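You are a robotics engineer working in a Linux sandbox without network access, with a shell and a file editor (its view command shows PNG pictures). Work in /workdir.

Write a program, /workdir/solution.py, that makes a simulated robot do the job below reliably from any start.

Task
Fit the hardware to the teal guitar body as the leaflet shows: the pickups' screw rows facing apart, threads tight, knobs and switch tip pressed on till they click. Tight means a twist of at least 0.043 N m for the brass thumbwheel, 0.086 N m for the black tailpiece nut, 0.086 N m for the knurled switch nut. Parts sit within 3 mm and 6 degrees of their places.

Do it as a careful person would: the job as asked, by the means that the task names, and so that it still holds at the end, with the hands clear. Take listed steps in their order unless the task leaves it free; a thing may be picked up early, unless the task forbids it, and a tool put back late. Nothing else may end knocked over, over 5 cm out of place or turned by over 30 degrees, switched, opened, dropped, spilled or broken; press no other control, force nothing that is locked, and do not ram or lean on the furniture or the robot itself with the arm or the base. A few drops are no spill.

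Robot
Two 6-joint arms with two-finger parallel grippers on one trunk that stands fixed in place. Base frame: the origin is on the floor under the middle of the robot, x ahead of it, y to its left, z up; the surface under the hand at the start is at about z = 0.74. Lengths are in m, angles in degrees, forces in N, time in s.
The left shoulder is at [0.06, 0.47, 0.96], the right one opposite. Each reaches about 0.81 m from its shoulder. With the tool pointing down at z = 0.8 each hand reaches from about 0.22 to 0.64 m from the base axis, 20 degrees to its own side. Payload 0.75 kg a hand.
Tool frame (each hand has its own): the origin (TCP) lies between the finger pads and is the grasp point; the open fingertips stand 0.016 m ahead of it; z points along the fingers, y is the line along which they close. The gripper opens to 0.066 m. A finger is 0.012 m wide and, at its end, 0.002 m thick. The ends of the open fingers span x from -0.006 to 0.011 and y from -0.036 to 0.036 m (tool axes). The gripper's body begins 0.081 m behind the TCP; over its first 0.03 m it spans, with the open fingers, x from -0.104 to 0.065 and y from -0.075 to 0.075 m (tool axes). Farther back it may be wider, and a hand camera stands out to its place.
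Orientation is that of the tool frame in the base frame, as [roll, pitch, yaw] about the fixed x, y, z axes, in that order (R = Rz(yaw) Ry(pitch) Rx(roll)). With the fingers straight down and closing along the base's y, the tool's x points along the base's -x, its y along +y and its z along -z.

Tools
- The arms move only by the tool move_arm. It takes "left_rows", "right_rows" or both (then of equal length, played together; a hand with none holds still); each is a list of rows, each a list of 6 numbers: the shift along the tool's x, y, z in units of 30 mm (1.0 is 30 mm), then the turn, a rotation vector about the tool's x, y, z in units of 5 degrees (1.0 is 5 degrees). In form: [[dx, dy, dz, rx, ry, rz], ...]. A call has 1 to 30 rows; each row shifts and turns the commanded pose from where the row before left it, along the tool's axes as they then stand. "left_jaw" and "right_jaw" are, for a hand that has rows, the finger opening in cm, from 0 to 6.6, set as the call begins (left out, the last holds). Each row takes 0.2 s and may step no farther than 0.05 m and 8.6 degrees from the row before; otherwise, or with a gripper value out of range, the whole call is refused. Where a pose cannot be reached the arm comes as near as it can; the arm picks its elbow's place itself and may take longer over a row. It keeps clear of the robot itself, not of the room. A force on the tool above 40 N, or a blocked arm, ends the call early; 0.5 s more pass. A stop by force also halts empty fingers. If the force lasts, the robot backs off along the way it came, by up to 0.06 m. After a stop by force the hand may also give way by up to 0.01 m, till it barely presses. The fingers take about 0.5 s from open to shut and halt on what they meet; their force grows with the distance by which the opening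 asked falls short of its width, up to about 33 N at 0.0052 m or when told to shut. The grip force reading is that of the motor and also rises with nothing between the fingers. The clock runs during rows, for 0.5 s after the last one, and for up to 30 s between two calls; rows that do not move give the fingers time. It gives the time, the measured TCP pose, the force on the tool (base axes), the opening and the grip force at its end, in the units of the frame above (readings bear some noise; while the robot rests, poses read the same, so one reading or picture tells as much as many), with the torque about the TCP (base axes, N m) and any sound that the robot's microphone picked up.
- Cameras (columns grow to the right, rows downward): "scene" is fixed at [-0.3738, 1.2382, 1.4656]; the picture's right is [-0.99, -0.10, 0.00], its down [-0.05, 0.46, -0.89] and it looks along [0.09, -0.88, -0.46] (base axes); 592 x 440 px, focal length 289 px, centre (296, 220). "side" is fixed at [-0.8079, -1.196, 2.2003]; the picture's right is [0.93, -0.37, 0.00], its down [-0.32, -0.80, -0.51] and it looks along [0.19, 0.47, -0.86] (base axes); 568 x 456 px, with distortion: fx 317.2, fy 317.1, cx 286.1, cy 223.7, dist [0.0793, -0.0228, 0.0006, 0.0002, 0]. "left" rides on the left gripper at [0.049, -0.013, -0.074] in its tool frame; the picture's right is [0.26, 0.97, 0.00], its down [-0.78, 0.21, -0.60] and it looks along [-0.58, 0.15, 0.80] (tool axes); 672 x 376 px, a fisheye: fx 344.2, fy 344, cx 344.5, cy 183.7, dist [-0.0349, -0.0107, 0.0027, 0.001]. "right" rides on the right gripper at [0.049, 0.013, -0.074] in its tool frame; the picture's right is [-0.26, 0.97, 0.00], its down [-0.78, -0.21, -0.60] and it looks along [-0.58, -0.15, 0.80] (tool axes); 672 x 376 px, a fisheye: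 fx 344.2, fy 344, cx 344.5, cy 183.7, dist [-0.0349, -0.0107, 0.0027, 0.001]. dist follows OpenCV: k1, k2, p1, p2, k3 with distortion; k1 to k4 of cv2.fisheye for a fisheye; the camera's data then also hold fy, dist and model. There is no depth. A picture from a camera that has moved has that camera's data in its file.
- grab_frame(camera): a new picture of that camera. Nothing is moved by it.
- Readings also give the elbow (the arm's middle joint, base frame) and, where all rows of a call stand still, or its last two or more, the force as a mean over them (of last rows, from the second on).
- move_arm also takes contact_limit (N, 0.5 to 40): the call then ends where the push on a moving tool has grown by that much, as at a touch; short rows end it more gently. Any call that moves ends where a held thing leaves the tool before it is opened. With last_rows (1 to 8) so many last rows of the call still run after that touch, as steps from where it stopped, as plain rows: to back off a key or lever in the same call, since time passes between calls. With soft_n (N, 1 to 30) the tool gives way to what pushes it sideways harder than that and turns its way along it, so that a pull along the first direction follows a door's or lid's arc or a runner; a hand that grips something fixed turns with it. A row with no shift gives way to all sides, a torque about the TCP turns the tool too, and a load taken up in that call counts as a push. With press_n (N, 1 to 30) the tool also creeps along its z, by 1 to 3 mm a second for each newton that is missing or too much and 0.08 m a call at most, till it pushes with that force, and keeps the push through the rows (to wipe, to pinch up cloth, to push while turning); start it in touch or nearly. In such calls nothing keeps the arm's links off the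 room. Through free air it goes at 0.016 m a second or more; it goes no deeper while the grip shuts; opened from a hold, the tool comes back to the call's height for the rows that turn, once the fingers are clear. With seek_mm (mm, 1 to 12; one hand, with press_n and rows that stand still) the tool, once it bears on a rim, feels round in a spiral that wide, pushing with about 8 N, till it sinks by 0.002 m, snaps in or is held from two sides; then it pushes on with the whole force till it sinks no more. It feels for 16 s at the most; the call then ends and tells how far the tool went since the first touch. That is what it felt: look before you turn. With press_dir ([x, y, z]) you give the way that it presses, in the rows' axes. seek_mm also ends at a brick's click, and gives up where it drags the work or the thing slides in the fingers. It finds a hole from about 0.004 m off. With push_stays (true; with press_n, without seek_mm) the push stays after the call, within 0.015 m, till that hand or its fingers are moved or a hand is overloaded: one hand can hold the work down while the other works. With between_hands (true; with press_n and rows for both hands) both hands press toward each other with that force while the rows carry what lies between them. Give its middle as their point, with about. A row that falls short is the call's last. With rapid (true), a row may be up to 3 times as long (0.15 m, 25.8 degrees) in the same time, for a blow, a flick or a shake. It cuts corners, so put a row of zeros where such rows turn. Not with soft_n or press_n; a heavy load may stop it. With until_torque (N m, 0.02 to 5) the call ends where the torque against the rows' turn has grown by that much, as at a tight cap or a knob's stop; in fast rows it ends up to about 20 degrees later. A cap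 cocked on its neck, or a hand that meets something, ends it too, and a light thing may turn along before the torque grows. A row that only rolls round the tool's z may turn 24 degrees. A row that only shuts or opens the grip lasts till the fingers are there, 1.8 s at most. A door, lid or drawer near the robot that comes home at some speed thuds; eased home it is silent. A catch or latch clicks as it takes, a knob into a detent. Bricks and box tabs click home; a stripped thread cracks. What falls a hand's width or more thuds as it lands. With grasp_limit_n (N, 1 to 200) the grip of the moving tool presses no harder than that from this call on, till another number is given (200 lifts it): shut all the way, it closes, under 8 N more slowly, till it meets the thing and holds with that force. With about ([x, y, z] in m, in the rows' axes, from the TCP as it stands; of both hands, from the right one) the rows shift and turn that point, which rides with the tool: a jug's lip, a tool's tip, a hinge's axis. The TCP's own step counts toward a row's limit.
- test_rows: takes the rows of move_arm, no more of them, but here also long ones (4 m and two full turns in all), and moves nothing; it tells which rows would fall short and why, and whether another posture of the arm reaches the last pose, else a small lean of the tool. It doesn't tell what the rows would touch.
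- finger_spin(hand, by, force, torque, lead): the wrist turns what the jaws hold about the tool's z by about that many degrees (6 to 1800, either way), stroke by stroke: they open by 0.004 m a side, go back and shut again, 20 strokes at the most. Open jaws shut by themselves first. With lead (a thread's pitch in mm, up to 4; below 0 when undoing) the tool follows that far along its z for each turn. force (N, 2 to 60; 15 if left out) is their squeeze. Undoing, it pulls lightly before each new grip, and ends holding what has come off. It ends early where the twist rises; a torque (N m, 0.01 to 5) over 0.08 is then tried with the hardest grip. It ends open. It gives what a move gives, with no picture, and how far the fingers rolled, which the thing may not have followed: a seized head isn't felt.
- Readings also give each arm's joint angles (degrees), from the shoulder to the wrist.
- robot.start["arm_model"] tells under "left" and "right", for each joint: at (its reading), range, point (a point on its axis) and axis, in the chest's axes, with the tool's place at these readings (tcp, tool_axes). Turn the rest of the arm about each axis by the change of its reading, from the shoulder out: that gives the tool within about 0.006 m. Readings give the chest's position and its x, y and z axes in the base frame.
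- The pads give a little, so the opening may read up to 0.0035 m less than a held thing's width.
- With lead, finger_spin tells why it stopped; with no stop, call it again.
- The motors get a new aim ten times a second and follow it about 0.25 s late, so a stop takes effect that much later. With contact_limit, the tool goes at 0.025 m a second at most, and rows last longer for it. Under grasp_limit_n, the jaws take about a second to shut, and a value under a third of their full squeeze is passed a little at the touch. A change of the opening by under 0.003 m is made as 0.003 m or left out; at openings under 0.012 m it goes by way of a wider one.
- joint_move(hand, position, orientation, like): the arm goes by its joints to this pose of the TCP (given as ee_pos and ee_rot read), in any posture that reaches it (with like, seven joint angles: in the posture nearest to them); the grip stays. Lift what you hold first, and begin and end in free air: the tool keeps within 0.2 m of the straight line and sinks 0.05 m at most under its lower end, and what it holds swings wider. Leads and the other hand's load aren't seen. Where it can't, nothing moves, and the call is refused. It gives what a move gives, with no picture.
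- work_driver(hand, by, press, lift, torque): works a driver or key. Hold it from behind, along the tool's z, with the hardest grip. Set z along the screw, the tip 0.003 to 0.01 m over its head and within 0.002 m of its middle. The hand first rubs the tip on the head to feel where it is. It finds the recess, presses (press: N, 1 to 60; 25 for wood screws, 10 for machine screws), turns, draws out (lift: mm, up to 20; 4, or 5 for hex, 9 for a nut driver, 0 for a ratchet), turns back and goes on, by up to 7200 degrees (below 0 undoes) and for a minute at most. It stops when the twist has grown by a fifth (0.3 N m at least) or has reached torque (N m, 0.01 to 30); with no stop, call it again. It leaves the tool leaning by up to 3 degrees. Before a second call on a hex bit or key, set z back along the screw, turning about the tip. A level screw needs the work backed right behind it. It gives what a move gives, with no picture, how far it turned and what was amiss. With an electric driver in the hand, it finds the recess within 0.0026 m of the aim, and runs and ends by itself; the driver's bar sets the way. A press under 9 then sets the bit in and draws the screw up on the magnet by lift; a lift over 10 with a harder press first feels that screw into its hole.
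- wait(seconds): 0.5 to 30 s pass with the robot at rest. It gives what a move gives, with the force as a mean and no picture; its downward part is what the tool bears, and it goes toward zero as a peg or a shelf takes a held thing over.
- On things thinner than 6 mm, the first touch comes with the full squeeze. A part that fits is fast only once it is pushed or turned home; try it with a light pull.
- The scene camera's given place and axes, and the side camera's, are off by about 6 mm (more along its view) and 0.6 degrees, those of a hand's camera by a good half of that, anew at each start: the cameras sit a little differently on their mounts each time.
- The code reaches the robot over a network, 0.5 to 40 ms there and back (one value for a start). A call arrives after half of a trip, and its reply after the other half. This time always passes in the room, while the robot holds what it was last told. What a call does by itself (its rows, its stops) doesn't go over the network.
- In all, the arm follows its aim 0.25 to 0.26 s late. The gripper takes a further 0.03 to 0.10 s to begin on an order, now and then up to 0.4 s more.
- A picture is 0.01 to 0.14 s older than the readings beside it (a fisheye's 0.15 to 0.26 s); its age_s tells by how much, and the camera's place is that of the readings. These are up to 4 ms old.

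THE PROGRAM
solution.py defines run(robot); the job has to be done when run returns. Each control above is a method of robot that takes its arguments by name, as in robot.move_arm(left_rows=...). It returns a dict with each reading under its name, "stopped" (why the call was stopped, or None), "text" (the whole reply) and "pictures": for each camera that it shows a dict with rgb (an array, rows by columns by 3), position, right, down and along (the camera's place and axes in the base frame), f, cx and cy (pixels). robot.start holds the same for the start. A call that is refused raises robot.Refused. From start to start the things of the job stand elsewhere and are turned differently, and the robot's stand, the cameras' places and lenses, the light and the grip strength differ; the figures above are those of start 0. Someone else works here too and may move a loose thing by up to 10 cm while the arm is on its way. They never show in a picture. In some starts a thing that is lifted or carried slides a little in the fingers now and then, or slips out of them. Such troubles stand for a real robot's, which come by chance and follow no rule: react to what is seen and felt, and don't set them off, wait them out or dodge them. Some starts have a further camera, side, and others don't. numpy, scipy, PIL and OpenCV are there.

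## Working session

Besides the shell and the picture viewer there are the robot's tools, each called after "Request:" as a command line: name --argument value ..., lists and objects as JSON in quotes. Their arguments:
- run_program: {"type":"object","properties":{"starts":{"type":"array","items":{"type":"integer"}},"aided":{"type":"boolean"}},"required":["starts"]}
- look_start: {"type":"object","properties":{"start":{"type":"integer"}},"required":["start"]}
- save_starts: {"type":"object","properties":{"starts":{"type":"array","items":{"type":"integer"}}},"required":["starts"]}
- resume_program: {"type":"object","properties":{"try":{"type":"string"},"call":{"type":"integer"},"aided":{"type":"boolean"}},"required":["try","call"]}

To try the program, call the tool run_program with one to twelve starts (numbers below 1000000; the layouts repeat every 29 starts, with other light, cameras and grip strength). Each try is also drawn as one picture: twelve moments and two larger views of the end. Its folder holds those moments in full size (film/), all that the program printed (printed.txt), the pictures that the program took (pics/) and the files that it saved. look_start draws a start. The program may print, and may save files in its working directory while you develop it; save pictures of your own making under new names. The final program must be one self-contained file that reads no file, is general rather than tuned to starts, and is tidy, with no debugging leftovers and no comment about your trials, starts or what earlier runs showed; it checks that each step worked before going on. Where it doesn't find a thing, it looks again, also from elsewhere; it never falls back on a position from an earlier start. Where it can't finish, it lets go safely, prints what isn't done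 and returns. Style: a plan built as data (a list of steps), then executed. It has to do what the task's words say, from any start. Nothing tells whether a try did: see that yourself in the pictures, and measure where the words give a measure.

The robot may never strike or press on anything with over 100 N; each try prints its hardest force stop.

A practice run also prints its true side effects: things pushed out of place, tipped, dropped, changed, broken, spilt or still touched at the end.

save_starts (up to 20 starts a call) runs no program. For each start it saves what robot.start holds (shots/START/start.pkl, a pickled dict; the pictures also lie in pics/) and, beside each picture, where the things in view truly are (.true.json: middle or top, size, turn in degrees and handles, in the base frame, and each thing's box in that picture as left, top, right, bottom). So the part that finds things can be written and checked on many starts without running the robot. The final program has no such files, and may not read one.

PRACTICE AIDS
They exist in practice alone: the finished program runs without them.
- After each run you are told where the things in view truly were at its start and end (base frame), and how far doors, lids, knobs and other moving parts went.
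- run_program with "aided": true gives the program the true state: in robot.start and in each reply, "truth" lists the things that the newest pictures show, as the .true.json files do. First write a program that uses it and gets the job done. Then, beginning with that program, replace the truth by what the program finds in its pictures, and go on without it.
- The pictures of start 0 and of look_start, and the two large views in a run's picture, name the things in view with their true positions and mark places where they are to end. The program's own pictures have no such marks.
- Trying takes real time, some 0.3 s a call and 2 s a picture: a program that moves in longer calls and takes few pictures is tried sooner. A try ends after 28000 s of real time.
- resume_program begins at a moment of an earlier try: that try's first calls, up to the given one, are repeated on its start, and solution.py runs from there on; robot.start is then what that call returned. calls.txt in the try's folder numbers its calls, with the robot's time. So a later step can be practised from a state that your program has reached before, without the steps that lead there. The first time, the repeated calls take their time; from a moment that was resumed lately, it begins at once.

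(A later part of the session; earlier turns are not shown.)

```bash
cd /workdir; cat dev/src/g_plan.py dev/src/h_shop.py
```

```text
# ---------------------------------------------------------------- choosing grasps

PAD = np.array([(x, 0, FINGERTIP - back) for back in np.arange(0, 12.1, 0.5) for x in np.linspace(-1.4 - 0.37 * back, 8.3 + 0.21 * back, 12)])
FIXTURES = [apply(at, lathe((width, 0), (width, height)))
            for places, width, height in ((POSTS, 5, 22), (STUDS, 7, 18), (STANDOFFS, 11, 15), ([SWITCH], 13, 23)) for at in places]


def hand_points(gap):
    """Points on the fingers and under the gripper's body that must stay clear."""
    fingers = [(x, side * (gap / 2 + y), FINGERTIP - back) for back in (0, 4, 9, 16, 26, 40) for side in (-1, 1)
               for x in np.linspace(-1.4 - 0.37 * back, 8.3 + 0.21 * back, 3) for y in (0, 2 + 0.43 * back)]
    return np.array(fingers + [(x, y, -72) for x in (-104, -60, 0, 35, 70) for y in (-60, -30, 0, 30, 60)])


class Relief:
    """The height of everything known on the table, cell by cell."""
    PITCH, CORNER, CELLS = 1.5, np.array([0, -800]), (700, 1070)

    def __init__(self, body, things):
        self.heights = np.full(self.CELLS, TABLE, np.float32)
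        self.paint(apply(body, prism(BODY_OUTLINE, 0, 0)[:len(BODY_OUTLINE)]), TOP, convex=False)
        for index, mark in enumerate(LANDMARKS):
            self.paint(apply(body, mark[:, :3]), TOP - (0.01 if index < len(NARROW_OPENINGS) else 0.1))
        level = self.heights.copy()
        self.paint(apply(body, prism(ARM_REST, 0, 0)), TOP - 0.1)
        self.heights = np.minimum(self.heights, level)
        solids = [apply(body, solid) for solid in FIXTURES]
        solids += [solid for thing in things for solid in thing.solids]
        for solid in sorted(solids, key=lambda corners: corners[:, 2].max()):
            self.paint(solid, solid[:, 2].max())
        self.flat = [ndimage.distance_transform_edt(abs(self.heights - TOP) < dip) * self.PITCH for dip in (0.005, 0.05)]

    def paint(self, corners, height, convex=True):
        cells = np.round((corners[:, 1::-1] - self.CORNER[::-1]) / self.PITCH * 8).astype(np.int32)
        cv2.fillPoly(self.heights, [cv2.convexHull(cells) if convex else cells], float(height), shift=3)

    def cells(self, points):
        cells = np.clip(np.round((points[..., :2] - self.CORNER) / self.PITCH).astype(int), 0, np.array(self.CELLS) - 1)
        return cells[..., 0], cells[..., 1]

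    def clearance(self, tools, gap, support=0.0):
        """For an array of tool poses, the least height of the hand over what lies under it; it may brush a support of the given height."""
        if tools.size > 32000:
            return np.concatenate([self.clearance(half, gap, support) for half in np.array_split(tools, 2)])
        points = hand_points(gap) @ tools[..., :3, :3].swapaxes(-1, -2) + tools[..., None, :3, 3]
        return (np.maximum(points[..., 2], support) - self.heights[self.cells(points)]).min(-1)

    def room(self, places, kind):
        """For an array of part poses, how far the part stays from anything but the body's flat top; broad parts bridge narrow openings."""
        outline = np.vstack([kind.corners * [share, share, 0] for share in (1, 0.8, 0.6, 0.4, 0.2)])
        return self.flat[int(kind.width > 35)][self.cells(outline @ places[..., :3, :3].swapaxes(-1, -2) + places[..., None, :3, 3])].min(-1)


def pinch(kind, heading, lean, hold=0.0, axial=False):
    """The tool's pose in the frame of a part that it holds in the middle of its pads, or on its axis."""
    tool = tool_pose((0, 0, 0), heading, lean)
    heights = apply(tool, PAD)[:, 2]
    rise = kind.grip - heights.min()
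    x, y, _ = apply(tool, PAD[heights + rise < min(kind.height, kind.grip + 10)].mean(0) * [not axial, 1, 1])
    return shift(-x, hold - y, rise) @ tool


@functools.cache
def grasps(kind, rough):
    """Ways to hold a part: the tool's pose before and after the fingers shut, and the cost.

    Rough ones meet the part askew, so that it squares up between the pads; they only serve to fetch it nearer.
    """
    leans = (0, 7, 14, 21, 28, 35, 42, 48) if rough or kind.righted else (0, 6, 12, 18, 23, 28, 34, 41)
    skews = np.array([-4, -3, -1.5, 0, 1.5, 3, 4]) * (10.5 if kind.width > 30 else 12) if kind.period else (0,)
    askew = itertools.product(skews, (-18, -8, 0, 8, 18)) if rough else [(0, 0)]
    end = min(kind.corners[:, 1].max() - 11, 57)
    holds, ways = kind.holds + (-end, end) * (rough and kind.period == 180), []
    for heading, lean, hold, (skew, roll) in itertools.product(
            (90, -90) if kind.period == 360 or kind.righted else (90,), sorted({*leans, *(-a for a in leans)}), holds, askew):
        slope = np.sin(np.radians(abs(roll)))
        rise = max(-kind.width / 2 * slope, (kind.width / 2 + 10) * slope + min(1 - kind.grip, 0))
        square = raised(pinch(kind, heading, lean, hold), rise)
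        met = shift(y=hold) @ turn(z=skew) @ shift(y=-hold) @ square @ shift(z=FINGERTIP) @ turn(x=roll) @ shift(z=-FINGERTIP)
        ways.append((met, square, ((hold - kind.holds[0]) / 20) ** 2 + abs(skew) / 8 + abs(roll) / 2 + (kind.grip == 0) * (lean / 15) ** 2))
    return [np.array(column) for column in zip(*ways)]


def alike(kind, place, arm):
    """All poses in which a part looks the same as in this one."""
    if kind.period:
        return np.array([place @ turn(z=angle) for angle in np.arange(0, 360, kind.period)])
    start = bearing(place[:3, 3] - arm.shoulder) - bearing(place[:2, 0])
    return np.array([place @ turn(z=start + angle) for angle in range(0, 360, 15)])


def nearest_alike(kind, place, model):
    """Of the poses in which a part looks as at place, the one nearest to model."""
    angle = bearing((inverse(place) @ model)[:2, 0])
    return place @ turn(z=angle - wrap(angle, kind.period) if kind.period else angle)


def efforts(arm, relief, tools, gap, care=0):
    """The cost of each of an array of tool poses; care tells how much an easy posture and a good view matter."""
    cost = arm.effort(tools)
    able = np.isfinite(cost)
    cost[able] += np.where(relief.clearance(tools[able], gap) < -0.6, np.inf,
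                           np.where(relief.clearance(tools[able], gap + 8) < -0.6, 1.5, 0))
    if care:
        sight = np.degrees(np.arccos(np.clip(-tools[..., 2, :3] @ unit(UP * 10 - arm.mount[:3, 3]), -1, 1)))
        cost = care * cost + (np.maximum(sight - 35, 0) / 16) ** 2
    return cost


@dataclass
class Leg:
    """One pick and carry."""
    cost: float
    arm: Arm = None
    start: np.ndarray = None    # the part's pose, among those that look alike
    approach: np.ndarray = None     # the tool's pose in the part's frame before the fingers shut
    grasp: np.ndarray = None        # and after
    ends: np.ndarray = None     # poses at which it may be put
    extras: np.ndarray = None   # what each of them costs later on
    end: int = 0                # the best of them
    last: bool = True


def best_leg(arms, relief, kind, start, ends_for, extras=0.0, care=0, rough=False):
    """The cheapest way to take a part from start to one of the poses that ends_for(arm) lists."""
    approaches, holds, costs = grasps(kind, rough)
    best = Leg(np.inf)
    for arm in arms:
        starts, ends = alike(kind, start, arm), ends_for(arm)
        first = efforts(arm, relief, starts[:, None] @ approaches, kind.width + 8 + 4 * rough) + costs
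        good = np.argsort(first.min(0))[:80]
        good = good[np.isfinite(first.min(0)[good])]
        if len(good) and len(ends):
            later = np.repeat(extras, len(ends) // np.size(extras))
            total = first.min(0)[good] + efforts(arm, relief, ends[:, None] @ holds[good], kind.width + 5, care) + later[:, None]
            end, hold = np.unravel_index(total.argmin(), total.shape)
            if total.min() < best.cost:
                way = good[hold]
                best = Leg(total.min(), arm, starts[first[:, way].argmin()], approaches[way], holds[way], ends, later, end)
    return best


def spare_places(relief, body, kind, vacant):
    """Poses where a part can be put down for a while: on the free, flat part of the body's top, or on vacant spots of the table."""
    turns = range(0, int(kind.period), 30) if kind.period else (0,)
    places = np.array([body @ shift(x, y) @ turn(z=angle) for x in range(-180, 181, 9) for y in range(-140, 101, 9) for angle in turns])
    room = relief.room(places, kind)
    chosen = []
    for index in np.argsort(-np.minimum(room, 25) + 0.02 * places[:, 0, 3], kind="stable"):
        place = places[index]
        if room[index] < 7 or len(chosen) > 60:
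            break
        if all(apart(place, other) > (45 if kind.period else 25) or place[:3, 0] @ other[:3, 0] < 0.99 for other in chosen):
            chosen.append(place)
    return chosen + [shift(*point) @ turn(z=angle) for point in vacant for angle in turns]


def route(arms, relief, body, thing, goal, care, vacant):
    """The next leg on a part's way to a goal: straight there, or to a spare place where it is taken anew."""
    kind = thing.kind
    if kind.righted:
        righted, frame = kind.righted
        places = spare_places(relief, body, righted, vacant)
        onward = np.zeros(len(places))
        if not righted.righted:
            onward = np.minimum([best_leg(arms, relief, righted, place, lambda arm: alike(righted, goal, arm), care=care).cost
                                 for place in places], 30)
        chosen = np.argsort(onward, kind="stable")[:48 if righted.period else 6]
        options = dict(ends_for=lambda arm: np.vstack([alike(righted, places[index], arm) for index in chosen]) @ inverse(frame),
                       extras=onward[chosen])
    else:
        options = dict(ends_for=lambda arm: alike(kind, goal, arm), care=care)
    direct = best_leg(arms, relief, kind, thing.pose, **options)
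    if direct.cost < (16 if kind.righted else 5):
        return direct
    stops = spare_places(relief, body, kind, vacant)
    at_stops = functools.cache(lambda arm: np.array([place for stop in stops for place in alike(kind, stop, arm)]))
    extras = np.array([best_leg(arms, relief, kind, stop, **options).cost for stop in stops]) + (8 if thing.aboard else 3)
    for hops, rough in ((1, False), (2, False), (1, True)):
        if hops > 1:
            extras = np.minimum(extras, [best_leg(arms, relief, kind, stop, at_stops, extras).cost + 8 for stop in stops])
        detour = best_leg(arms, relief, kind, thing.pose, at_stops, extras, rough=rough)
        detour.last = False
        if np.isfinite(min(direct.cost, detour.cost)):
            return min(direct, detour, key=lambda leg: leg.cost)
    raise Trouble(f"no arm can bring the {kind.name} to its place")


# ---------------------------------------------------------------- the workshop

SIGHT = unit(np.array([-0.36, 0.0, 0.93]))    # in the tool's axes: the camera's clearest line of sight


def vantage(arm, point, distance, heading=0.0, lean=-8, roll=0.0):
    """A pose from which the arm's camera sees a point, leaning and standing back as far as its reach demands."""
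    toward = bearing(np.array(point) - arm.shoulder)
    for extra, back in itertools.product(range(0, 41, 2), (0, 15, 30)):
        tool = shift(*point) @ turn(z=toward) @ turn(x=roll) @ turn(z=-toward) @ tool_pose((0, 0, 0), toward + heading, lean + extra, toward)
        sight = turn(y=-back * extra / 60)[:3, :3] @ SIGHT
        tool = tool @ shift(*-(arm.mount[:3, 3] + distance * sight))
        tool = raised(tool, max(CRUISE + FINGERTIP - tool[2, 3], 0))
        if np.isfinite(arm.effort(tool)):
            return tool
    return None


class Workshop:
    """What is known about the bench, and the ways to look at it."""

    def __init__(self, robot, parts):
        self.robot, self.parts = robot, parts
        self.arms = [Arm(robot, name) for name in ("left", "right")]
        self.busy = self.arms[0]
        self.body = None
        self.things = []
        self.spots = []     # where on the table parts lay at first
        self.misses = []    # things that turned out not to be where they seemed
        self.drawn = 0.0    # how far the body's neck end has been drawn toward the robot

    def look(self, arm):
        picture = Picture(arm, self.robot.grab_frame(camera=arm.name)["pictures"][arm.name])
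        keep(picture)  # dev
        return picture

    def take_turn(self, arm):
        """Gets the other arm out of the way."""
        self.arms[1 - self.arms.index(arm)].park()
        self.busy = arm

    def calibrate(self):
        """Looks at the guitar body from many postures, which tells where it lies and how each arm is out of true."""
        body, sightings = shift(450, 20, TOP) @ turn(z=-90), []
        for arm in self.arms:
            self.take_turn(arm)
            arm.travel(vantage(arm, (400, -330 * arm.side, TABLE), 230), jaw=OPEN, rest=1)
            first = self.look(arm)
            red, green, blue = first.rgb.transpose(2, 0, 1) + 1
            wood = (red > 70) & (abs(blue / red - 0.57) < 0.1) & (abs(green / red - 0.78) < 0.07)
            arm.tint = WOOD / np.median(first.rgb[wood], axis=0)
            near, far = ((-70, -35), (40, 0)) if arm.side < 0 else ((55, -25), (-50, 0))
            views = [(near, 230, 0, 0, 0), (near, 160, 70, 0, 0), (near, 160, -70, 0, 0), (near, 160, 140 * arm.side, 0, 0),
                     (near, 170, 0, 0, 25), (near, 170, 0, 0, -25), (far, 160, 20, 25, 0), ((-60 * -arm.side - 20, -90), 160, -20 * arm.side, -12, 0)]
            pictures, known = [], len(sightings)
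            for spot, *view in views:
                tool = vantage(arm, apply(body, [*spot, 0]), *view)
                if tool is None:
                    continue
                arm.move(tool, step=35, rest=1)
                picture = self.look(arm)
                pictures.append(picture)
                if len(pictures) == 1:
                    measure_mount(arm, [first, picture])
                    picture.place()
                guess = body
                if not sightings:
                    guess = match_body(picture, body, 150, range(-24, 25, 3), (-12, 0, 12))
                elif len(sightings) < known + 3:
                    guess = match_body(picture, body, 36, range(-6, 7, 3), (-10, 0, 10))
                sighting = sight_body(picture, guess)
                if sighting:
                    sightings.append(sighting)
                    body, errors = calibrate(sightings, body)
                log(arm.name, sighting is not None, offset(tool, arm.tool), arm.reply['t'])  # dev
            if len(sightings) < known + 4:
                raise Hopeless(f"the {arm.name} camera did not find the guitar body")
        log(body[:2, 3], bearing(body[:2, 0]), errors, *[np.r_[a.zero, a.base] for a in self.arms], [a.tint for a in self.arms])  # dev
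        self.body = body

    def survey(self, arm, spots, distance=230, aside=0):
        """Pictures of some spots on the table."""
        self.take_turn(arm)
        pictures = []
        for x, y in spots:
            tool = vantage(arm, (x, y, TABLE), distance, aside - 0.7 * bearing(np.array([x, y]) - arm.shoulder[:2]))
            if tool is not None:
                arm.travel(tool, jaw=OPEN, rest=1)
                pictures.append(self.look(arm))
        return pictures

    def survey_bench(self, aside=0):
        x, y = self.body[:2, 3]
        left = [(x - 190, y + 70), (310, y + 210), (300, y + 340), (450, y + 320), (590, y + 320), (710, y + 310), (650, y + 190)]
        right = [(x - 190, y - 90), (300, y - 280), (310, y - 460), (460, y - 460), (610, y - 460), (710, y - 420),
                 (710, y - 300), (650, y - 190), (580, y - 310), (450, y - 310)]
        return self.survey(self.arms[1], right, aside=aside) + self.survey(self.arms[0], left, aside=aside)

    def relief(self, without=None):
        return Relief(self.body, [thing for thing in self.things if thing is not without and thing.held is None])

    def search(self, pictures, kind, level):
        """Parts of a kind, other than the known ones, that the pictures show on the table or on the body: (merit, thing)."""
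        relief = self.relief()
        screens = self.screens(level) + [apply(self.body, solid) for solid in FIXTURES]
        centre, half = self.body[:2, 3], (180, 220)
        if level == TABLE:
            centre, half = (530, self.body[1, 3] - 60), (350, 520)
            screens.append(apply(self.body, prism(BODY_OUTLINE, -40, 0)))
        views = [(picture, picture.screened(screens)) for picture in pictures]

        def free(spots):
            return (abs(relief.heights[relief.cells(spots)] - level) < 1) & (abs(spots[..., 1] - self.body[1, 3] + 70) < 505)

        found = []
        for score, place in likely_places(views, kind, np.r_[centre, level + (RAILS if kind is GUARD and level == TABLE else 0)], half, free):
            fitted = fit_lying(best_view(views, kind, place), kind, place)
            if free(fitted.pose[:2, 3]):
                thing = Thing(kind, raised(fitted.pose, max(place[2, 3] - fitted.pose[2, 3], 0)), level == TOP)
                misses = sum(miss.kind is kind and apart(miss.pose, thing.pose) < 15 for miss in self.misses)
                found.append((score * fitted.quality * kind.credit ** 0.5 * 0.7 ** misses, thing))
        return found

    def spot(self, pictures, attitudes, levels=(TABLE,), likely=()):
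        """The parts in some attitudes that are not yet known, preferably near some likely points: (merit, thing), best first."""
        found = [(merit * (0.7 if likely and min(apart(thing.pose, place) for place in likely) > 130 else 1), thing)
                 for kind in attitudes for level in levels for merit, thing in self.search(pictures, kind, level)]
        log('  spot', attitudes[0].name, *['%.2f%s' % (m, 'L' * attitudes.index(t.kind) + 'B' * t.aboard) for m, t in sorted(found, key=lambda entry: -entry[0])[:6]])  # dev
        return sorted(found, key=lambda entry: -entry[0])

    def take_stock(self, aside=0):
        """Surveys the bench and lists anew the parts that lie on it, the largest first; returns the pictures."""
        pictures = self.survey_bench(aside)
        self.things = [thing for thing in self.things if thing.aboard or thing.kind in (LEAFLET, RAIL)]
        if not self.things:
            views = [(picture, picture.screened([apply(self.body, prism(BODY_OUTLINE, -40, 0))])) for picture in pictures]
            places = likely_places(views, LEAFLET, np.array([700, self.body[1, 3], TABLE]), (90, 220), angles=np.arange(-10, 10.1, 1))
            self.things.append(Thing(LEAFLET, places[0][1] if places else self.body @ shift(0, 185, TABLE - TOP) @ turn(z=90)))
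        for kind in sorted(dict.fromkeys(self.parts), key=lambda kind: (kind is KNOB, -kind.radius)):
            missing = self.parts.count(kind) - sum(thing.kind.name == kind.name for thing in self.things)
            if missing:
                found = self.spot(pictures, ATTITUDES[TIP] if kind is TIP else [kind])
                self.things += [thing for merit, thing in found[:missing] if merit > 0.3]
        self.spots = self.spots or [thing.pose[:3, 3] * [1, 1, 0] + TABLE * UP for thing in self.things[1:] if thing.kind.height > 4]
        return pictures

    def loose(self, kind):
        """The nearest known part of a kind that is not yet fitted, if there is one."""
        things = [thing for thing in self.things if thing.kind.name == kind.name and not thing.fitted]
        return min(things, key=lambda thing: thing.pose[0, 3], default=None)

    def vacant(self, thing):
        """The spots on the table that are now free for a small part."""
        others = np.vstack([solid for other in self.things if other is not thing for solid in other.solids])
        return [spot for spot in self.spots if thing.kind.radius < 20 and np.hypot(*(others - spot)[:, :2].T).min() > 40]

    def nearer_arm(self, point):
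        return min(self.arms, key=lambda arm: np.linalg.norm(point - arm.shoulder))

    def look_at(self, point, aside, distance=230):
        """A picture from above of a point and what is around it."""
        pictures = self.survey(self.nearer_arm(point), [point[:2]], distance + np.clip(point[2] - TABLE, 0, 47), aside)
        for picture in pictures:
            self.locate_body(picture, point)
        return pictures

    def identify(self, thing, kinds):
        """Looks at a part that may have fallen over from several sides; tells whether it is there in one of some attitudes."""
        point = np.r_[np.vstack(thing.solids).mean(0)[:2], TOP if thing.aboard else TABLE]
        pictures = [picture for aside in (0, 90, -90, 150) for picture in self.look_at(point, aside, 150)]
        if len(pictures) > 1:
            screens = self.screens(point[2] + 4, thing)
            merit, kind, place = fit_attitude([(picture, picture.screened(screens)) for picture in pictures], kinds, point)
            log('  identify', kind.name, kinds.index(kind), '%.2f' % merit, place[:3, 3], bearing(place[:2, 0]), [p.n for p in pictures])  # dev
            if merit < 0.3:
                self.misses.append(thing)
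                return False
            thing.kind, thing.pose, thing.sure = kind, place, kind.righted is not None
        return True

    def find(self, kind, likely=()):
        """Looks for one more part of a kind: around some likely places, over the body, and then all over the bench from several sides."""
        def discover(pictures, least):
            kinds = ATTITUDES.get(kind, [kind])
            for merit, thing in self.spot(pictures, kinds, (TABLE, TOP), likely)[:2]:
                if merit > least and (len(kinds) == 1 or self.identify(thing, kinds)):
                    self.things.append(thing)
                    return thing
            return None

        corners = [self.body @ shift(x, y) for x in (-110, 90) for y in (-60, 60)]
        pictures = []
        for aside, place in [*itertools.product((0, 70, -70), likely), *itertools.product((0,), corners)]:
            pictures += self.look_at(place[:3, 3], aside)
            if thing := pictures and discover(pictures, 0.38):
                return thing
        for aside in (0, 50, -50):
            bench = self.take_stock(aside)
            if thing := self.loose(kind) or discover(pictures + bench, 0.22):
                return thing
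        raise Hopeless(f"a {kind.name} is nowhere to be seen")

    def screens(self, level, without=None):
        """The solids of the known things that reach above a level."""
        return [solid for thing in self.things if thing is not without for solid in thing.solids if solid[:, 2].max() > level]

    def view_of(self, picture, thing):
        lowest = min(apply(thing.pose, shape[:, :3])[:, 2].max() for _, shape in thing.kind.features)
        return picture, picture.screened(self.screens(lowest + 0.5, thing))

    def landmarks(self, picture, kinds):
        """Views of the fitted parts of some kinds, as features of the body."""
        def edges_of(thing):
            seat = inverse(self.body) @ thing.pose
            return lambda body, _: thing.kind.edges(body @ seat, picture)
        return [(*self.view_of(picture, thing), edges_of(thing)) for thing in self.things if thing.fitted and thing.kind in kinds]

    def locate_body(self, picture, focus, host=None):
        """Brings the body's pose up to date, most exactly at a point on it; a fitted host has the last word."""
        views = [(picture, picture.screened(self.screens(TOP), 4), body_edges), *self.landmarks(picture, (RING, TAILPIECE, CAP_NUT, PANEL))]
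        found = fit(views, self.body, (2, 2, 0.8, 0.15, 0.15, 0.6), (10, 6, 4, 3, 2))
        for guess in (lambda: self.body, lambda: match_body(picture, self.body, 105, range(-18, 19, 3))):
            if found.quality < 0.6 and found.seen > 25:
                wider = fit(views, guess(), (8, 8, 0.8, 0.15, 0.15, 3), (30, 22, 14, 10, 6, 4, 3, 2))
                found = wider if wider.matched > found.matched + 15 and wider.quality > 0.55 else found
        log('    body', offset(self.body, found.pose), found.matched, found.seen)  # dev
        if host:
            refined = fit(self.landmarks(picture, (host,)), found.pose if found.sound else self.body, (1.5, 1.5, 0.8, 0.15, 0.15, 0.4), (8, 5, 3, 2))
            found = refined if refined.sound else found
            log('    host', offset(self.body, refined.pose), refined.matched, refined.seen)  # dev
        if not found.sound:
            return False
        point, level = apply(inverse(self.body), focus), turn(z=bearing(found.pose[:2, 0]))
        x, y, z = apply(found.pose, point) - apply(level, point)
        picture.arm.base[2] += TOP - z
        picture.place()
        self.move_body(shift(x, y, TOP) @ level)
        return True

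    def move_body(self, body):
        for thing in self.things:
            if thing.aboard and thing.held is None:
                thing.pose = body @ inverse(self.body) @ thing.pose
        self.body = body
```

```bash
cd /workdir; cat dev/src/i_hands.py
```

```text
# ---------------------------------------------------------------- handling

class Handler(Workshop):
    """Picks parts up, carries them and puts them down. Places are poses in the body's frame."""

    def inspect(self, arm, thing, tool):
        """Looks at a part from a little behind a pose of the tool; returns the part's pose as this arm sees it."""
        arm.travel(arm.within_reach(tool @ shift(x=15, z=-55)), jaw=OPEN, rest=1)
        picture = self.look(arm)
        if thing.aboard:
            self.locate_body(picture, thing.pose[:3, 3])
        found = fit_lying(self.view_of(picture, thing), thing.kind, thing.pose, (20, 14, 8, 5, 3, 2), thing.sure)
        note('inspect', picture, thing.kind, thing.pose, found)  # dev
        if found.quality < 0.5:
            self.misses.append(Thing(thing.kind, thing.pose))
            raise Trouble(f"the {thing.kind.name} is not where it was")
        thing.pose = raised(found.pose, thing.pose[2, 3] - found.pose[2, 3])
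        return found.pose

    def pick(self, thing, leg, seen):
        """Takes a part that was seen at a pose; a round one is taken anew if it has slid off the middle of the pads."""
        arm, kind = leg.arm, thing.kind
        tool, relief = seen @ leg.approach, self.relief(thing)
        across = abs(leg.approach[0, 1]) if kind.period else 1.0
        span = (kind.width + 14 * np.sqrt(max(1 - across ** 2, 0))) / across
        gap = next((span + spare for spare in (16, 12) if relief.clearance(raised(tool, 2), span + spare + 4) > 0), span + 8)
        above = tool @ shift(z=kind.grip - kind.height - 5)
        arm.move(above, jaw=gap, step=12)
        arm.settle(above, across=1.5, height=4, tries=2)
        thing.source = inverse(self.body) @ seen
        for attempt in range(3):
            arm.settle(tool, across=1.0, height=0.7, tries=6)
            log('    at', offset(tool, arm.tool), state(arm))  # dev
            if arm.miss(tool)[2] < -2.5:
                arm.balks.append(tool)
                raise Trouble(f"the fingers did not get around the {kind.name}")
            if kind.grip == 0:
                arm.steer(arm.miss(tool) - 1.2 * UP)
            thing.held = thing.taken = shift(*(inverse(arm.tool) @ tool)[:3, 3] * [1, 0, 1]) @ inverse(leg.grasp)
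            arm.set_jaw(0, 5)
            log('    shut', offset(tool, arm.tool), state(arm))  # dev
            self.check_grip(arm, thing)
            if kind.period or attempt == 2 or not self.see_held(self.look(arm), thing):
                return
            slid = (thing.held[0, 3] - inverse(leg.grasp)[0, 3]) / np.hypot(*tool[:2, 0])
            if abs(slid) < 2.5:
                return
            tool = pose(np.r_[arm.tool[:2, 3] + slid * unit(tool[:2, 0]), tool[2, 3]], tool[:3, :3])
            arm.set_jaw(kind.width + 8, 3)

    def see_held(self, picture, thing):
        """Finds how a part lies in the fingers; tells whether it was seen there."""
        found = fit_held(picture, thing.kind, picture.tool @ thing.taken)
        note('in hand', picture, thing.kind, picture.tool @ thing.taken, found, picture.tool)  # dev
        if found.quality > 0.4:
            thing.held = inverse(picture.tool) @ found.pose
        return found.quality > 0.4

    def gripping(self, arm, kind):
        return kind.width - 5 < arm.gap < kind.width + 4

    def check_grip(self, arm, thing):
        if not self.gripping(arm, thing.kind):
            raise Trouble(f"the {thing.kind.name} is not in the fingers")

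    def hang(self, thing):
        return max(apply(thing.held, thing.kind.corners)[:, 2].max(), FINGERTIP)

    def hover(self, arm, thing, place, height, host=None):
        """Carries a part to some height over a place, and sees how it lies in the fingers."""
        arm.travel(arm.within_reach(self.holding_at(thing, place, height)), self.hang(thing), rest=1)
        self.check_grip(arm, thing)
        picture = self.look(arm)
        thing.pose = picture.tool @ thing.held
        if place[2, 3] > -30:
            self.locate_body(picture, (self.body @ place)[:3, 3], host)
        return self.see_held(picture, thing)

    def holding_at(self, thing, place, height):
        """The pose of the tool that holds a part at some height over a place."""
        return raised(self.body @ place, height) @ inverse(thing.held)

    def height(self, arm, thing, place):
        return (arm.tool @ thing.held)[2, 3] - (self.body @ place)[2, 3]

    def let_go(self, arm, thing, place):
        arm.set_jaw(thing.kind.width + 7, 3)
        thing.held, thing.pose, thing.aboard = None, self.body @ place, place[2, 3] > -30

    def back_off(self, arm, thing, proud=0.0):
        """Draws the open fingers off a part, which may stand proud of its place."""
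        top = np.vstack(thing.solids)[:, 2].max() + proud
        rise = max(top + 6 - apply(arm.tool, PAD)[:, 2].min(), 3)
        arm.move(arm.within_reach(arm.tool @ shift(z=rise / arm.tool[2, 2])), step=5)

    def put_down(self, arm, thing, place):
        self.hover(arm, thing, place, 12)
        arm.move(arm.within_reach(self.holding_at(thing, place, 4)), step=6)
        arm.settle(self.holding_at(thing, place, -0.5), across=3, height=0.8, tries=3)
        log('    put', offset(self.body @ place, arm.tool @ thing.held), state(arm))  # dev
        self.check_grip(arm, thing)
        landed = pose((arm.tool @ thing.held)[:3, 3] - UP * self.height(arm, thing, place), (self.body @ place)[:3, :3])
        self.let_go(arm, thing, inverse(self.body) @ landed)
        self.back_off(arm, thing)

    def shove(self, arm, start, way, lag):
        """Sets the nearly shut fingers down at a pose and draws them along a way, unless they fall behind by lag."""
        arm.travel(arm.within_reach(raised(start, 20)), jaw=9)
        arm.settle(start, across=1.5, height=0.7, tries=5)
        for share in np.linspace(0, 1, int(np.linalg.norm(way) / 6) + 2)[1:]:
            goal = shift(*share * way) @ start
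            arm.settle(goal, across=2.5, height=1.2, tries=2)
            log('    shove', -arm.miss(goal), state(arm))  # dev
            if np.hypot(*arm.miss(goal)[:2]) > lag:
                break
        arm.move(arm.within_reach(shift(*-4 * unit(way)) @ arm.tool), arm.within_reach(raised(arm.tool, 20)), step=6)

    def fingertip_at(self, arm, point, headings):
        """The easiest pose, of those with some headings, in which the ends of the fingers come down to a point."""
        options = np.array([arm.within_reach(tool_pose(point + FINGERTIP * UP, heading)) for heading in headings])
        tool = options[arm.effort(options).argmin()]
        return shift(*point - np.r_[apply(tool, [3.5, 0, FINGERTIP])[:2], apply(tool, hand_points(9))[:, 2].min()]) @ tool

    def ease_down(self, thing):
        """Where the switch plate leans steeply on a rail, pushes it down until the fingers can get at its middle."""
        arm = self.nearer_arm(thing.pose[:3, 3])
        self.take_turn(arm)
        for height in (3.5, 1.5, None):
            point = thing.pose[:3, 3]
            seen = self.inspect(arm, thing, arm.within_reach(tool_pose(point + 15 * UP, bearing(point - arm.shoulder))))
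            thing.pose = raised(thing.pose, TABLE - np.vstack(thing.solids)[:, 2].min())
            if tilt(seen) < 8:
                return
            downhill = bearing(seen[:2, 2])
            reach = max(RAILS / np.tan(np.radians(tilt(seen))) - thing.kind.radius * seen[2, 2], 0)
            rail = shift(*seen[:2, 3], TABLE) @ turn(z=downhill) @ shift(-reach - 4)
            if tilt(seen) < 19 or height is None:
                return self.things.append(Thing(RAIL, rail))
            start = apply(rail, [reach - 23, 0, RAILS + height + seen[2, 3] - thing.pose[2, 3]])
            self.shove(arm, self.fingertip_at(arm, start, (downhill, downhill + 180)), (23 - reach) * rail[:3, 0], 4)
            thing.pose = rail @ shift(14, 0, 5) @ turn(y=17)

    def draw_near(self, seat):
        """Swings the neck end of the body toward the robot, with the fingers in the neck pocket, until a seat is within easy reach."""
        arm, left = self.arms[1], 60 - self.drawn
        way = min(1.07 * (np.hypot(*((self.body @ seat)[:3, 3] - arm.shoulder)[:2]) - 598), left)
        if way > 12:
            self.take_turn(arm)
            self.look_at(apply(self.body, [130, 0, 0]), 0)
            start = self.fingertip_at(arm, apply(self.body, [178, -14, -9]), [bearing(self.body[:2, 1])])
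            self.drawn += way
            self.shove(arm, start, -(way + 10) * self.body[:3, 1], 7)
            angle = np.degrees((-24 - apply(inverse(self.body), arm.tool[:3, 3])[1]) / 273)
            self.move_body(self.body @ shift(-95) @ turn(z=-max(angle, 0)) @ shift(95))
            self.look_at(apply(self.body, [100, 0, 0]), 0)

    def bring(self, thing, seat, step):
        """Takes a part in the hand that can fit it, if need be by way of spare places; returns the arm and the place."""
        if thing.kind is PLATE and tilt(thing.pose) > 10 and not thing.aboard:
            self.ease_down(thing)
        for _ in range(10):
            leg = route(self.arms, self.relief(thing), self.body, thing, raised(self.body @ seat, step.floor), step.care,
                        self.vacant(thing))
            arm, body, kind = leg.arm, self.body, thing.kind
            log('  leg', arm.name, 'last' if leg.last else 'relay', 'cost %.1f lean %.0f' % (leg.cost, 180 - tilt(leg.start @ leg.approach)), state(arm))  # dev
            self.take_turn(arm)
            seen = nearest_alike(kind, self.inspect(arm, thing, leg.start @ leg.approach), leg.start)
            if thing.kind is not kind or abs(offset(leg.start, seen)[[0, 1, 5]]).max() > 12 or np.isinf(arm.effort(seen @ leg.approach, 0)):
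                continue
            self.pick(thing, leg, seen)
            final = leg.last and not thing.kind.righted
            tools = self.body @ inverse(body) @ leg.ends @ leg.grasp
            costs = efforts(arm, self.relief(thing), tools, thing.kind.width + 5, final * step.care) + leg.extras
            place = inverse(body) @ leg.ends[costs.argmin() if np.isfinite(costs.min()) else leg.end]
            if final:
                return arm, raised(place, -step.floor)
            self.put_down(arm, thing, place)
            if leg.last:
                thing.kind, frame = thing.kind.righted
                thing.pose, thing.sure = thing.pose @ frame, thing.kind.righted is not None
        raise Trouble(f"the {thing.kind.name} could not be brought to its place")

    def free_hand(self, thing=None):
        """Puts a held part back where it was taken from, and lifts the hand clear of everything."""
        arm = self.busy
        arm.anchor()
        for _ in range(2):
            if thing and thing.held is not None and self.gripping(arm, thing.kind):
                with contextlib.suppress(Trouble):
                    self.put_down(arm, thing, thing.source)
        if thing and thing.held is not None:
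            thing.pose, thing.held = arm.tool @ thing.held, None
        if arm.gap < OPEN - 3 and arm.reply[arm.name + "_finger_force"] > 4:
            arm.set_jaw(arm.gap + 9, 3)
        if arm.tool[2, 3] < CRUISE + FINGERTIP - 3:
            arm.move(arm.within_reach(raised(arm.tool, CRUISE + FINGERTIP - arm.tool[2, 3])), step=8)
```

```bash
cd /workdir; cat dev/src/j_fit.py dev/src/k_plan.py
```

```text
# ---------------------------------------------------------------- fitting

def seated(found, place, allowance=0.0):
    """Whether a part seen at one pose sits at another, or by no more than an allowance above it."""
    x, y, z, _, _, angle = offset(place, found)
    return np.hypot(x, y) < 2.2 and z < 2.5 + allowance and tilt(found) < 4 and abs(angle) < 4


class Fitter(Handler):
    """Carries out the steps of the plan."""

    def sink(self, arm, thing, place, step):
        """Lets a held part that has begun to enter its place slide on down."""
        if self.height(arm, thing, place) < step.entry - 1 and not (step.push and arm.clicked):
            arm.settle(self.holding_at(thing, place, step.floor - 0.5), across=2.5, height=1.0, tries=3)
            log('    down', offset(self.body @ place, arm.tool @ thing.held), state(arm))  # dev
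            arm.anchor()
            self.check_grip(arm, thing)

    def insert(self, arm, thing, place, step):
        """Lowers a held part into its place as far as it slides; where it lands on a rim, feels about and then looks again."""
        deep, arm.clicked = max(step.entry - 4, step.floor), False
        for attempt in range(3):
            seen = self.hover(arm, thing, place, step.entry + 14, step.host)
            if not seen or arm.solve(self.holding_at(thing, place, step.entry))[1] > REACH + 6:
                raise Trouble(f"the {thing.kind.name} lies badly in the fingers")
            arm.move(self.holding_at(thing, place, step.entry + 6), step=6)
            arm.settle(self.holding_at(thing, place, step.entry + 2), across=0.4, height=1.0, tries=6)
            log('    over', offset(self.body @ place, arm.tool @ thing.held), state(arm))  # dev
            arm.settle(self.holding_at(thing, place, deep), across=1.5, height=1.0)
            log('    in', offset(self.body @ place, arm.tool @ thing.held), state(arm))  # dev
            self.check_grip(arm, thing)
            if self.height(arm, thing, place) < (step.entry + deep) / 2:
                self.sink(arm, thing, place, step)
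            if self.height(arm, thing, place) > min(step.low, (step.entry + deep) / 2) and not (step.push and arm.clicked):
                self.look(arm)  # dev
                if not arm.send([arm.aim] * 2, press_n=4, seek_mm=2 + attempt, press_dir=(-arm.tool[2, :3]).tolist()):
                    arm.anchor()
                log('    seek', offset(self.body @ place, arm.tool @ thing.held), state(arm))  # dev
                arm.bear(0, 2)
                self.check_grip(arm, thing)
                self.sink(arm, thing, place, step)
            if step.push and arm.clicked or self.entered(arm, thing, place, step):
                return
        raise Trouble(f"the {thing.kind.name} would not go into its place")

    def entered(self, arm, thing, place, step):
        """Whether a held part has gone in. A nut goes in too little to tell, so it is turned onto its thread and given a light pull."""
        if apart(arm.tool @ thing.held, self.body @ place) > 3.5:
            return False
        if step.torque and step.entry - step.floor < 4:
            axis = shift(*(arm.tool @ thing.held)[:3, 3])
            tools = [raised(axis @ turn(z=-angle), -1.5) @ inverse(axis) @ arm.tool for angle in (7, 14, 21)]
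            arm.follow([arm.solve(tool)[0] for tool in tools], free=False)
            level = arm.tool[2, 3]
            log('    turned', offset(self.body @ place, arm.tool @ thing.held), state(arm))  # dev
            arm.bear(-4, 4)
            log('    pulled', offset(self.body @ place, arm.tool @ thing.held), state(arm))  # dev
            self.check_grip(arm, thing)
            if arm.tool[2, 3] > level + 6:
                return False
            arm.bear(0, 2)
            thing.turned = 21.0
            return True
        return self.height(arm, thing, place) < step.low

    def over(self, arm, thing):
        """The most upright pose in which the tool reaches around a round part."""
        heading = bearing(thing.pose[:3, 3] - arm.shoulder) - bearing(thing.pose[:2, 0])
        leaning = np.array([thing.pose @ pinch(thing.kind, heading, lean, axial=True) for lean in range(0, 41, 2)])
        return leaning[np.isfinite(arm.effort(leaning)).argmax()]

    def stance(self, arm, thing, rise):
        """Where the hand stands to turn a part, and between which angles its last joint can then roll.

        The pads lie beside the wrist's axis, so only short strokes hold a part in their middle; the deepest grip needs that.
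        """
        kind, relief, tool = thing.kind, self.relief(thing), raised(self.over(arm, thing), rise)
        angles = np.arange(-156, 157, 3) * -arm.side
        tools = np.array([tool @ turn(z=arm.side * (angle - arm.solve(tool)[0][5])) for angle in angles])
        margin = 2 * rise
        room = np.minimum(*(relief.clearance(tools @ shift(x=-3), kind.width + spare, thing.pose[2, 3] + 1 + margin) for spare in (0, 8)))
        runs = ndimage.label(ndimage.binary_erosion(room > margin, iterations=2, border_value=1) & (abs(tools[:, 2, 1]) < 0.14))[0]
        if not runs.any():
            raise Hopeless(f"there is no room to turn the {kind.name}")
        run = np.flatnonzero(runs == np.bincount(runs)[1:].argmax() + 1)
        run = run if rise else run[abs(run - run.mean()) < 12.1]
        centre = shift(*-3 * tools[run, :3, 0].mean(0)) @ tools[run[len(run) // 2]]
        return centre, angles[run[-1]], angles[run[0]]

    def strokes(self, arm, thing, step, rise):
        """Turns a part stroke by stroke, gripping it by rise over its deepest grip; yields how far each got and whether it met the twist."""
        centre, start, end = self.stance(arm, thing, rise)
        kind, sweep = thing.kind, abs(end - start)
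        log('    strokes', start, end, 'lean %.0f' % (180 - tilt(centre)), 'rise', rise)  # dev
        above = centre @ shift(z=kind.grip + rise - kind.height - step.floor * max(1 - thing.turned / step.thread, 0) - 4)
        arm.move(above, jaw=kind.width + 9)
        arm.settle(above, across=1.2, height=3, tries=2)
        arm.settle(centre, across=1.0, height=2)
        for count in range(90):
            if arm.roll(start, 2 * (count > 0), jaw=kind.width + 8, until_torque=0.3):
                raise Trouble(f"the fingers met something beside the {kind.name}")
            arm.settle(centre, across=2, height=2.4, tries=5)
            if np.linalg.norm(arm.miss(centre)) > 4.5:
                raise Trouble(f"the fingers did not get around the {kind.name}")
            before, slow = arm.joints[5], thing.turned + sweep > 0.8 * step.thread
            stopped = arm.roll(end, 4, min(sweep / 8, 8) if slow else 20, jaw=0, until_torque=1.25 * step.torque, free=False)
            stroke, tight = abs(arm.joints[5] - before), bool(stopped) and "torque" in stopped
            thing.turned += stroke * self.gripping(arm, kind)
            log('    stroke', round(thing.turned), 'T' * tight, -arm.miss(centre), arm.torques()[5].round(2), state(arm))  # dev
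            yield stroke / min(sweep, 55), tight
        raise Trouble(f"the {kind.name} does not turn")

    def screw(self, arm, thing, step):
        """Runs a part down its thread with a high grip, then tightens it with a deep one till the twist has risen in three strokes running."""
        kind = thing.kind
        if thing.turned < 0.6 * step.thread and not thing.firm:
            for _, tight in self.strokes(arm, thing, step, 2.5):
                if tight or thing.turned > 0.7 * step.thread or not self.gripping(arm, kind):
                    break
            arm.set_jaw(kind.width + 8, 3)
            self.back_off(arm, thing, step.floor * max(1 - thing.turned / step.thread, 0))
        for share, tight in self.strokes(arm, thing, step, 0):
            if not self.gripping(arm, kind):
                thing.escapes += 1
                if thing.turned < 360 or thing.escapes % 3 == 0:
                    thing.turned, thing.firm = 0.0, 0
                raise Trouble(f"the fingers lost the {kind.name}")
            thing.firm = (thing.firm + 1 if share < 0.72 else 1) if tight else 0
            if thing.firm >= 3:
                break
            if thing.turned > 1.7 * step.thread and not tight:
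                thing.turned, thing.spins = 0.0, True
                raise Trouble(f"the {kind.name} is not on its thread")
        arm.set_jaw(kind.width + 8, 3)
        self.back_off(arm, thing)

    def press(self, arm, tool):
        """Pushes down harder and harder, until there is a click or the fingers slip past a pose."""
        for force in (9, 12, 14, 16, 18, 20):
            if arm.clicked or arm.push > 31 or arm.miss(tool)[2] > 4 or arm.bear(force, 3):
                break
            log('    press', force, -arm.miss(tool), state(arm))  # dev
        arm.bear(0)

    def thumb(self, arm, thing, step):
        """Presses a part home with the ends of the shut fingers."""
        axes, arm.clicked = self.over(arm, thing)[:3, :3], False
        lowest = 3.5 - 3.5 * np.clip(axes[2, 0] / 0.15, -1, 1)
        tool = pose(apply(thing.pose, [0, 0, thing.kind.height]), axes) @ shift(-lowest, 0, -FINGERTIP)
        arm.travel(raised(tool, 16), jaw=0, rest=2)
        arm.settle(raised(tool, step.floor + 3), across=0.8, height=1.0)
        arm.settle(tool, across=2, height=1.0, tries=2)
        self.press(arm, tool)
        thing.clicked = arm.clicked
        arm.move(raised(arm.tool, 10), step=5)
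        if not thing.clicked:
            raise Trouble(f"the {thing.kind.name} did not click")

    def examine(self, arm, thing, step):
        """Looks at a part's place from one side and then from another; yields the views so far."""
        point, views = thing.pose[:3, 3], []
        tools = [tool for tool in (vantage(arm, point, 135, heading) for heading in (0, 70, -70)) if tool is not None]
        close = np.linalg.norm(arm.tool[:3, 3] - point) < 60
        first = arm.within_reach(arm.tool @ shift(x=15, z=-45)) if close else tools[0]
        for tool in (first, min(tools, key=lambda tool: tool[:3, 0] @ first[:3, 0])):
            arm.travel(tool, jaw=OPEN, rest=1)
            picture, body = self.look(arm), self.body
            self.locate_body(picture, thing.pose[:3, 3], step.host)
            for earlier, _ in views:
                earlier.camera = self.body @ inverse(body) @ earlier.camera
            views.append(self.view_of(picture, thing))
            yield views

    def review(self, arm, thing, step):
        """Checks that a part lies in its place; where the pictures are not clear, a felt twist or a click is proof enough."""
        kind = thing.kind
        for views in self.examine(arm, thing, step):
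            found = kind.fit(views, thing.pose, (1, 1, 3, 2, 2, 1.5) if kind.period else (1, 1, 3, 1, 1, 0.1), (12, 8, 5, 3, 2))
            note('released', views[-1][0], kind, thing.pose, found)  # dev
            if found.quality > 0.45 and seated(found.pose, thing.pose):
                x, y, _, _, _, angle = offset(thing.pose, found.pose)
                if kind in (RING, PANEL):
                    thing.pose = thing.pose @ shift(x, y) @ turn(z=angle)
                return
        if thing.turned < 0.9 * step.thread and (found.quality > 0.6 or not (step.torque or thing.clicked)):
            thing.turned, thing.firm = 0.0, 0
            raise Trouble(f"the {kind.name} does not sit in its place")

    def relocate(self, thing, step):
        """Looks where a part is after a mishap: in or on its place, or anywhere else."""
        kind, seat = thing.kind, self.seat_of(step)
        if apart(thing.pose, self.body @ seat) < 20 and not kind.righted:
            last = inverse(self.body) @ thing.pose
            place = nearest_alike(kind, seat, last)
            thing.pose, thing.aboard = self.body @ place, True
            arm = self.nearer_arm(thing.pose[:3, 3])
            self.take_turn(arm)
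            if thing.turned:
                next(self.examine(arm, thing, step))
                thing.started = True
                return thing
            *_, views = self.examine(arm, thing, step)
            guesses = [raised(place, height) for height in (0, step.floor, step.entry)] + [last]
            guesses += [raised(place, step.entry / 2) @ turn(x=angle) for angle in (-12, 12) if kind.period]
            fits = [kind.fit(views, self.body @ guess, (3, 3, 4, 6, 6, 4 if kind.period else 0.1), (16, 12, 8, 5, 3, 2)) for guess in guesses]
            found = max(fits, key=lambda each: each.matched)
            note('relocated', views[-1][0], kind, thing.pose, found)  # dev
            if found.quality > 0.5:
                if step.torque:
                    thing.started = apart(found.pose, thing.pose) < 5.5 and not thing.spins
                else:
                    thing.started = seated(found.pose, thing.pose, step.floor if step.push and not thing.clicked else 0)
                if not thing.started:
                    thing.pose, thing.clicked, thing.spins = found.pose, False, False
                return thing
        self.things.remove(thing)
        likely = [thing.pose] if thing.source is None else [thing.pose, self.body @ thing.source]
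        return self.find(step.kind, likely)

    def seat_of(self, step):
        if step.host is None:
            return step.seat
        return inverse(self.body) @ next(thing for thing in self.things if thing.kind is step.host and thing.fitted).pose @ step.seat

    def fit_part(self, thing, step):
        if step.draw:
            self.draw_near(step.seat)
        if not thing.started:
            arm, place = self.bring(thing, self.seat_of(step), step)
            self.insert(arm, thing, place, step)
            if step.springs:
                self.press(arm, self.holding_at(thing, place, 0))
            thing.clicked = step.push and arm.clicked
            self.let_go(arm, thing, place)
            self.back_off(arm, thing, step.floor)
        if step.torque:
            self.screw(self.busy, thing, step)
        if step.push and not thing.clicked:
            self.thumb(self.busy, thing, step)
        if step.torque or not thing.started:
            self.review(self.busy, thing, step)
        thing.fitted = True

    def carry_out(self, step):
        """Fits the next part, starting over where something goes wrong."""
        thing = self.loose(step.kind)
        for attempt in range(10):
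            try:
                if thing not in self.things:
                    thing = self.find(step.kind)
                elif attempt:
                    thing = self.relocate(thing, step)
                return self.fit_part(thing, step)
            except (Trouble, ValueError, LookupError, cv2.error) as trouble:
                print(f"{step.title}: {trouble}")
                log('' if isinstance(trouble, Trouble) else 'BUG ' + __import__('traceback').format_exc())  # dev
                log('TROUBLE', trouble, state(self.busy))  # dev
                self.free_hand(thing)
        raise Hopeless(f"the {step.kind.name} could not be fitted")


# ---------------------------------------------------------------- the plan

@dataclass
class Step:
    title: str
    kind: Kind
    seat: np.ndarray        # where the part ends, in the frame of the body or of its host
    entry: float            # height over the seat at which it starts to enter
    floor: float = 0.0      # height over the seat at which the fingers let go of it or start to press
    torque: float = 0.0     # the twist that counts as tight, N m
    thread: float = 2160.0  # about how far it turns until then
    push: bool = False      # to be pressed on until it clicks
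    springs: bool = False   # it jumps off if let go before the click, so it is pressed while held
    host: Kind = None
    draw: bool = False      # the body is first swung nearer, if the seat is far

    @property
    def care(self):
        return 6 if self.torque else 2.5 if self.push else 1.5

    @property
    def low(self):
        """The height over the seat under which the part has surely gone in."""
        return self.floor + (2.5 if self.push else 4)


PLAN = [
    Step("bridge pickup", PICKUP, CAVITIES[0] @ turn(z=180) @ shift(z=-12), 12),
    Step("neck pickup", PICKUP, CAVITIES[1] @ shift(z=-12), 12),
    *(Step(f"pickup ring {n}", RING, at, 12) for n, at in enumerate(CAVITIES, 1)),
    *(Step(f"thumbwheel {n}", WHEEL, at @ shift(z=1.8), 19.5, 5.2, torque=0.043) for n, at in enumerate(POSTS, 1)),
    Step("bridge", BRIDGE, shift(-58, 0, 9.8), 12.5),
    Step("tailpiece", TAILPIECE, shift(-108, 0, 1.5), 17),
    *(Step(f"tailpiece nut {n}", CAP_NUT, at @ shift(z=9), 9, 6, torque=0.086) for n, at in enumerate(STUDS, 1)),
    Step("output jack", JACK, JACK_HOLE @ shift(z=-14), 14, 4),
    Step("control panel", PANEL, SLOT @ turn(z=90) @ shift(z=-15.5), 15.5, 3),
    *(Step(f"knob {n}", KNOB, shift(*at, 21), 10, 3, push=True, host=PANEL) for n, at in enumerate(SHAFTS, 1)),
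    Step("pickguard", GUARD, shift(93.6, -80.3, 6.7) @ turn(z=-90), 8.5),
    Step("switch plate", PLATE, SWITCH, 10.5, 3, draw=True),
    Step("switch nut", SWITCH_NUT, SWITCH @ shift(z=2), 8.7, 6, torque=0.086),
    Step("switch tip", TIP, shift(z=13), 8, 3, push=True, springs=True, host=SWITCH_NUT),
]


def run(robot):
    fitter, remaining = Fitter(robot, [step.kind for step in PLAN]), list(PLAN)
    try:
        fitter.calibrate()
        fitter.take_stock()
        while remaining:
            fitter.carry_out(remaining[0])
            remaining.pop(0)
    except (Trouble, Hopeless) as reason:
        print(f"Stopped: {reason}.")
    with contextlib.suppress(Trouble):
        fitter.free_hand()
        fitter.busy.park()
    print("Not done: " + ", ".join(step.title for step in remaining) if remaining else "All the hardware is fitted.")
```

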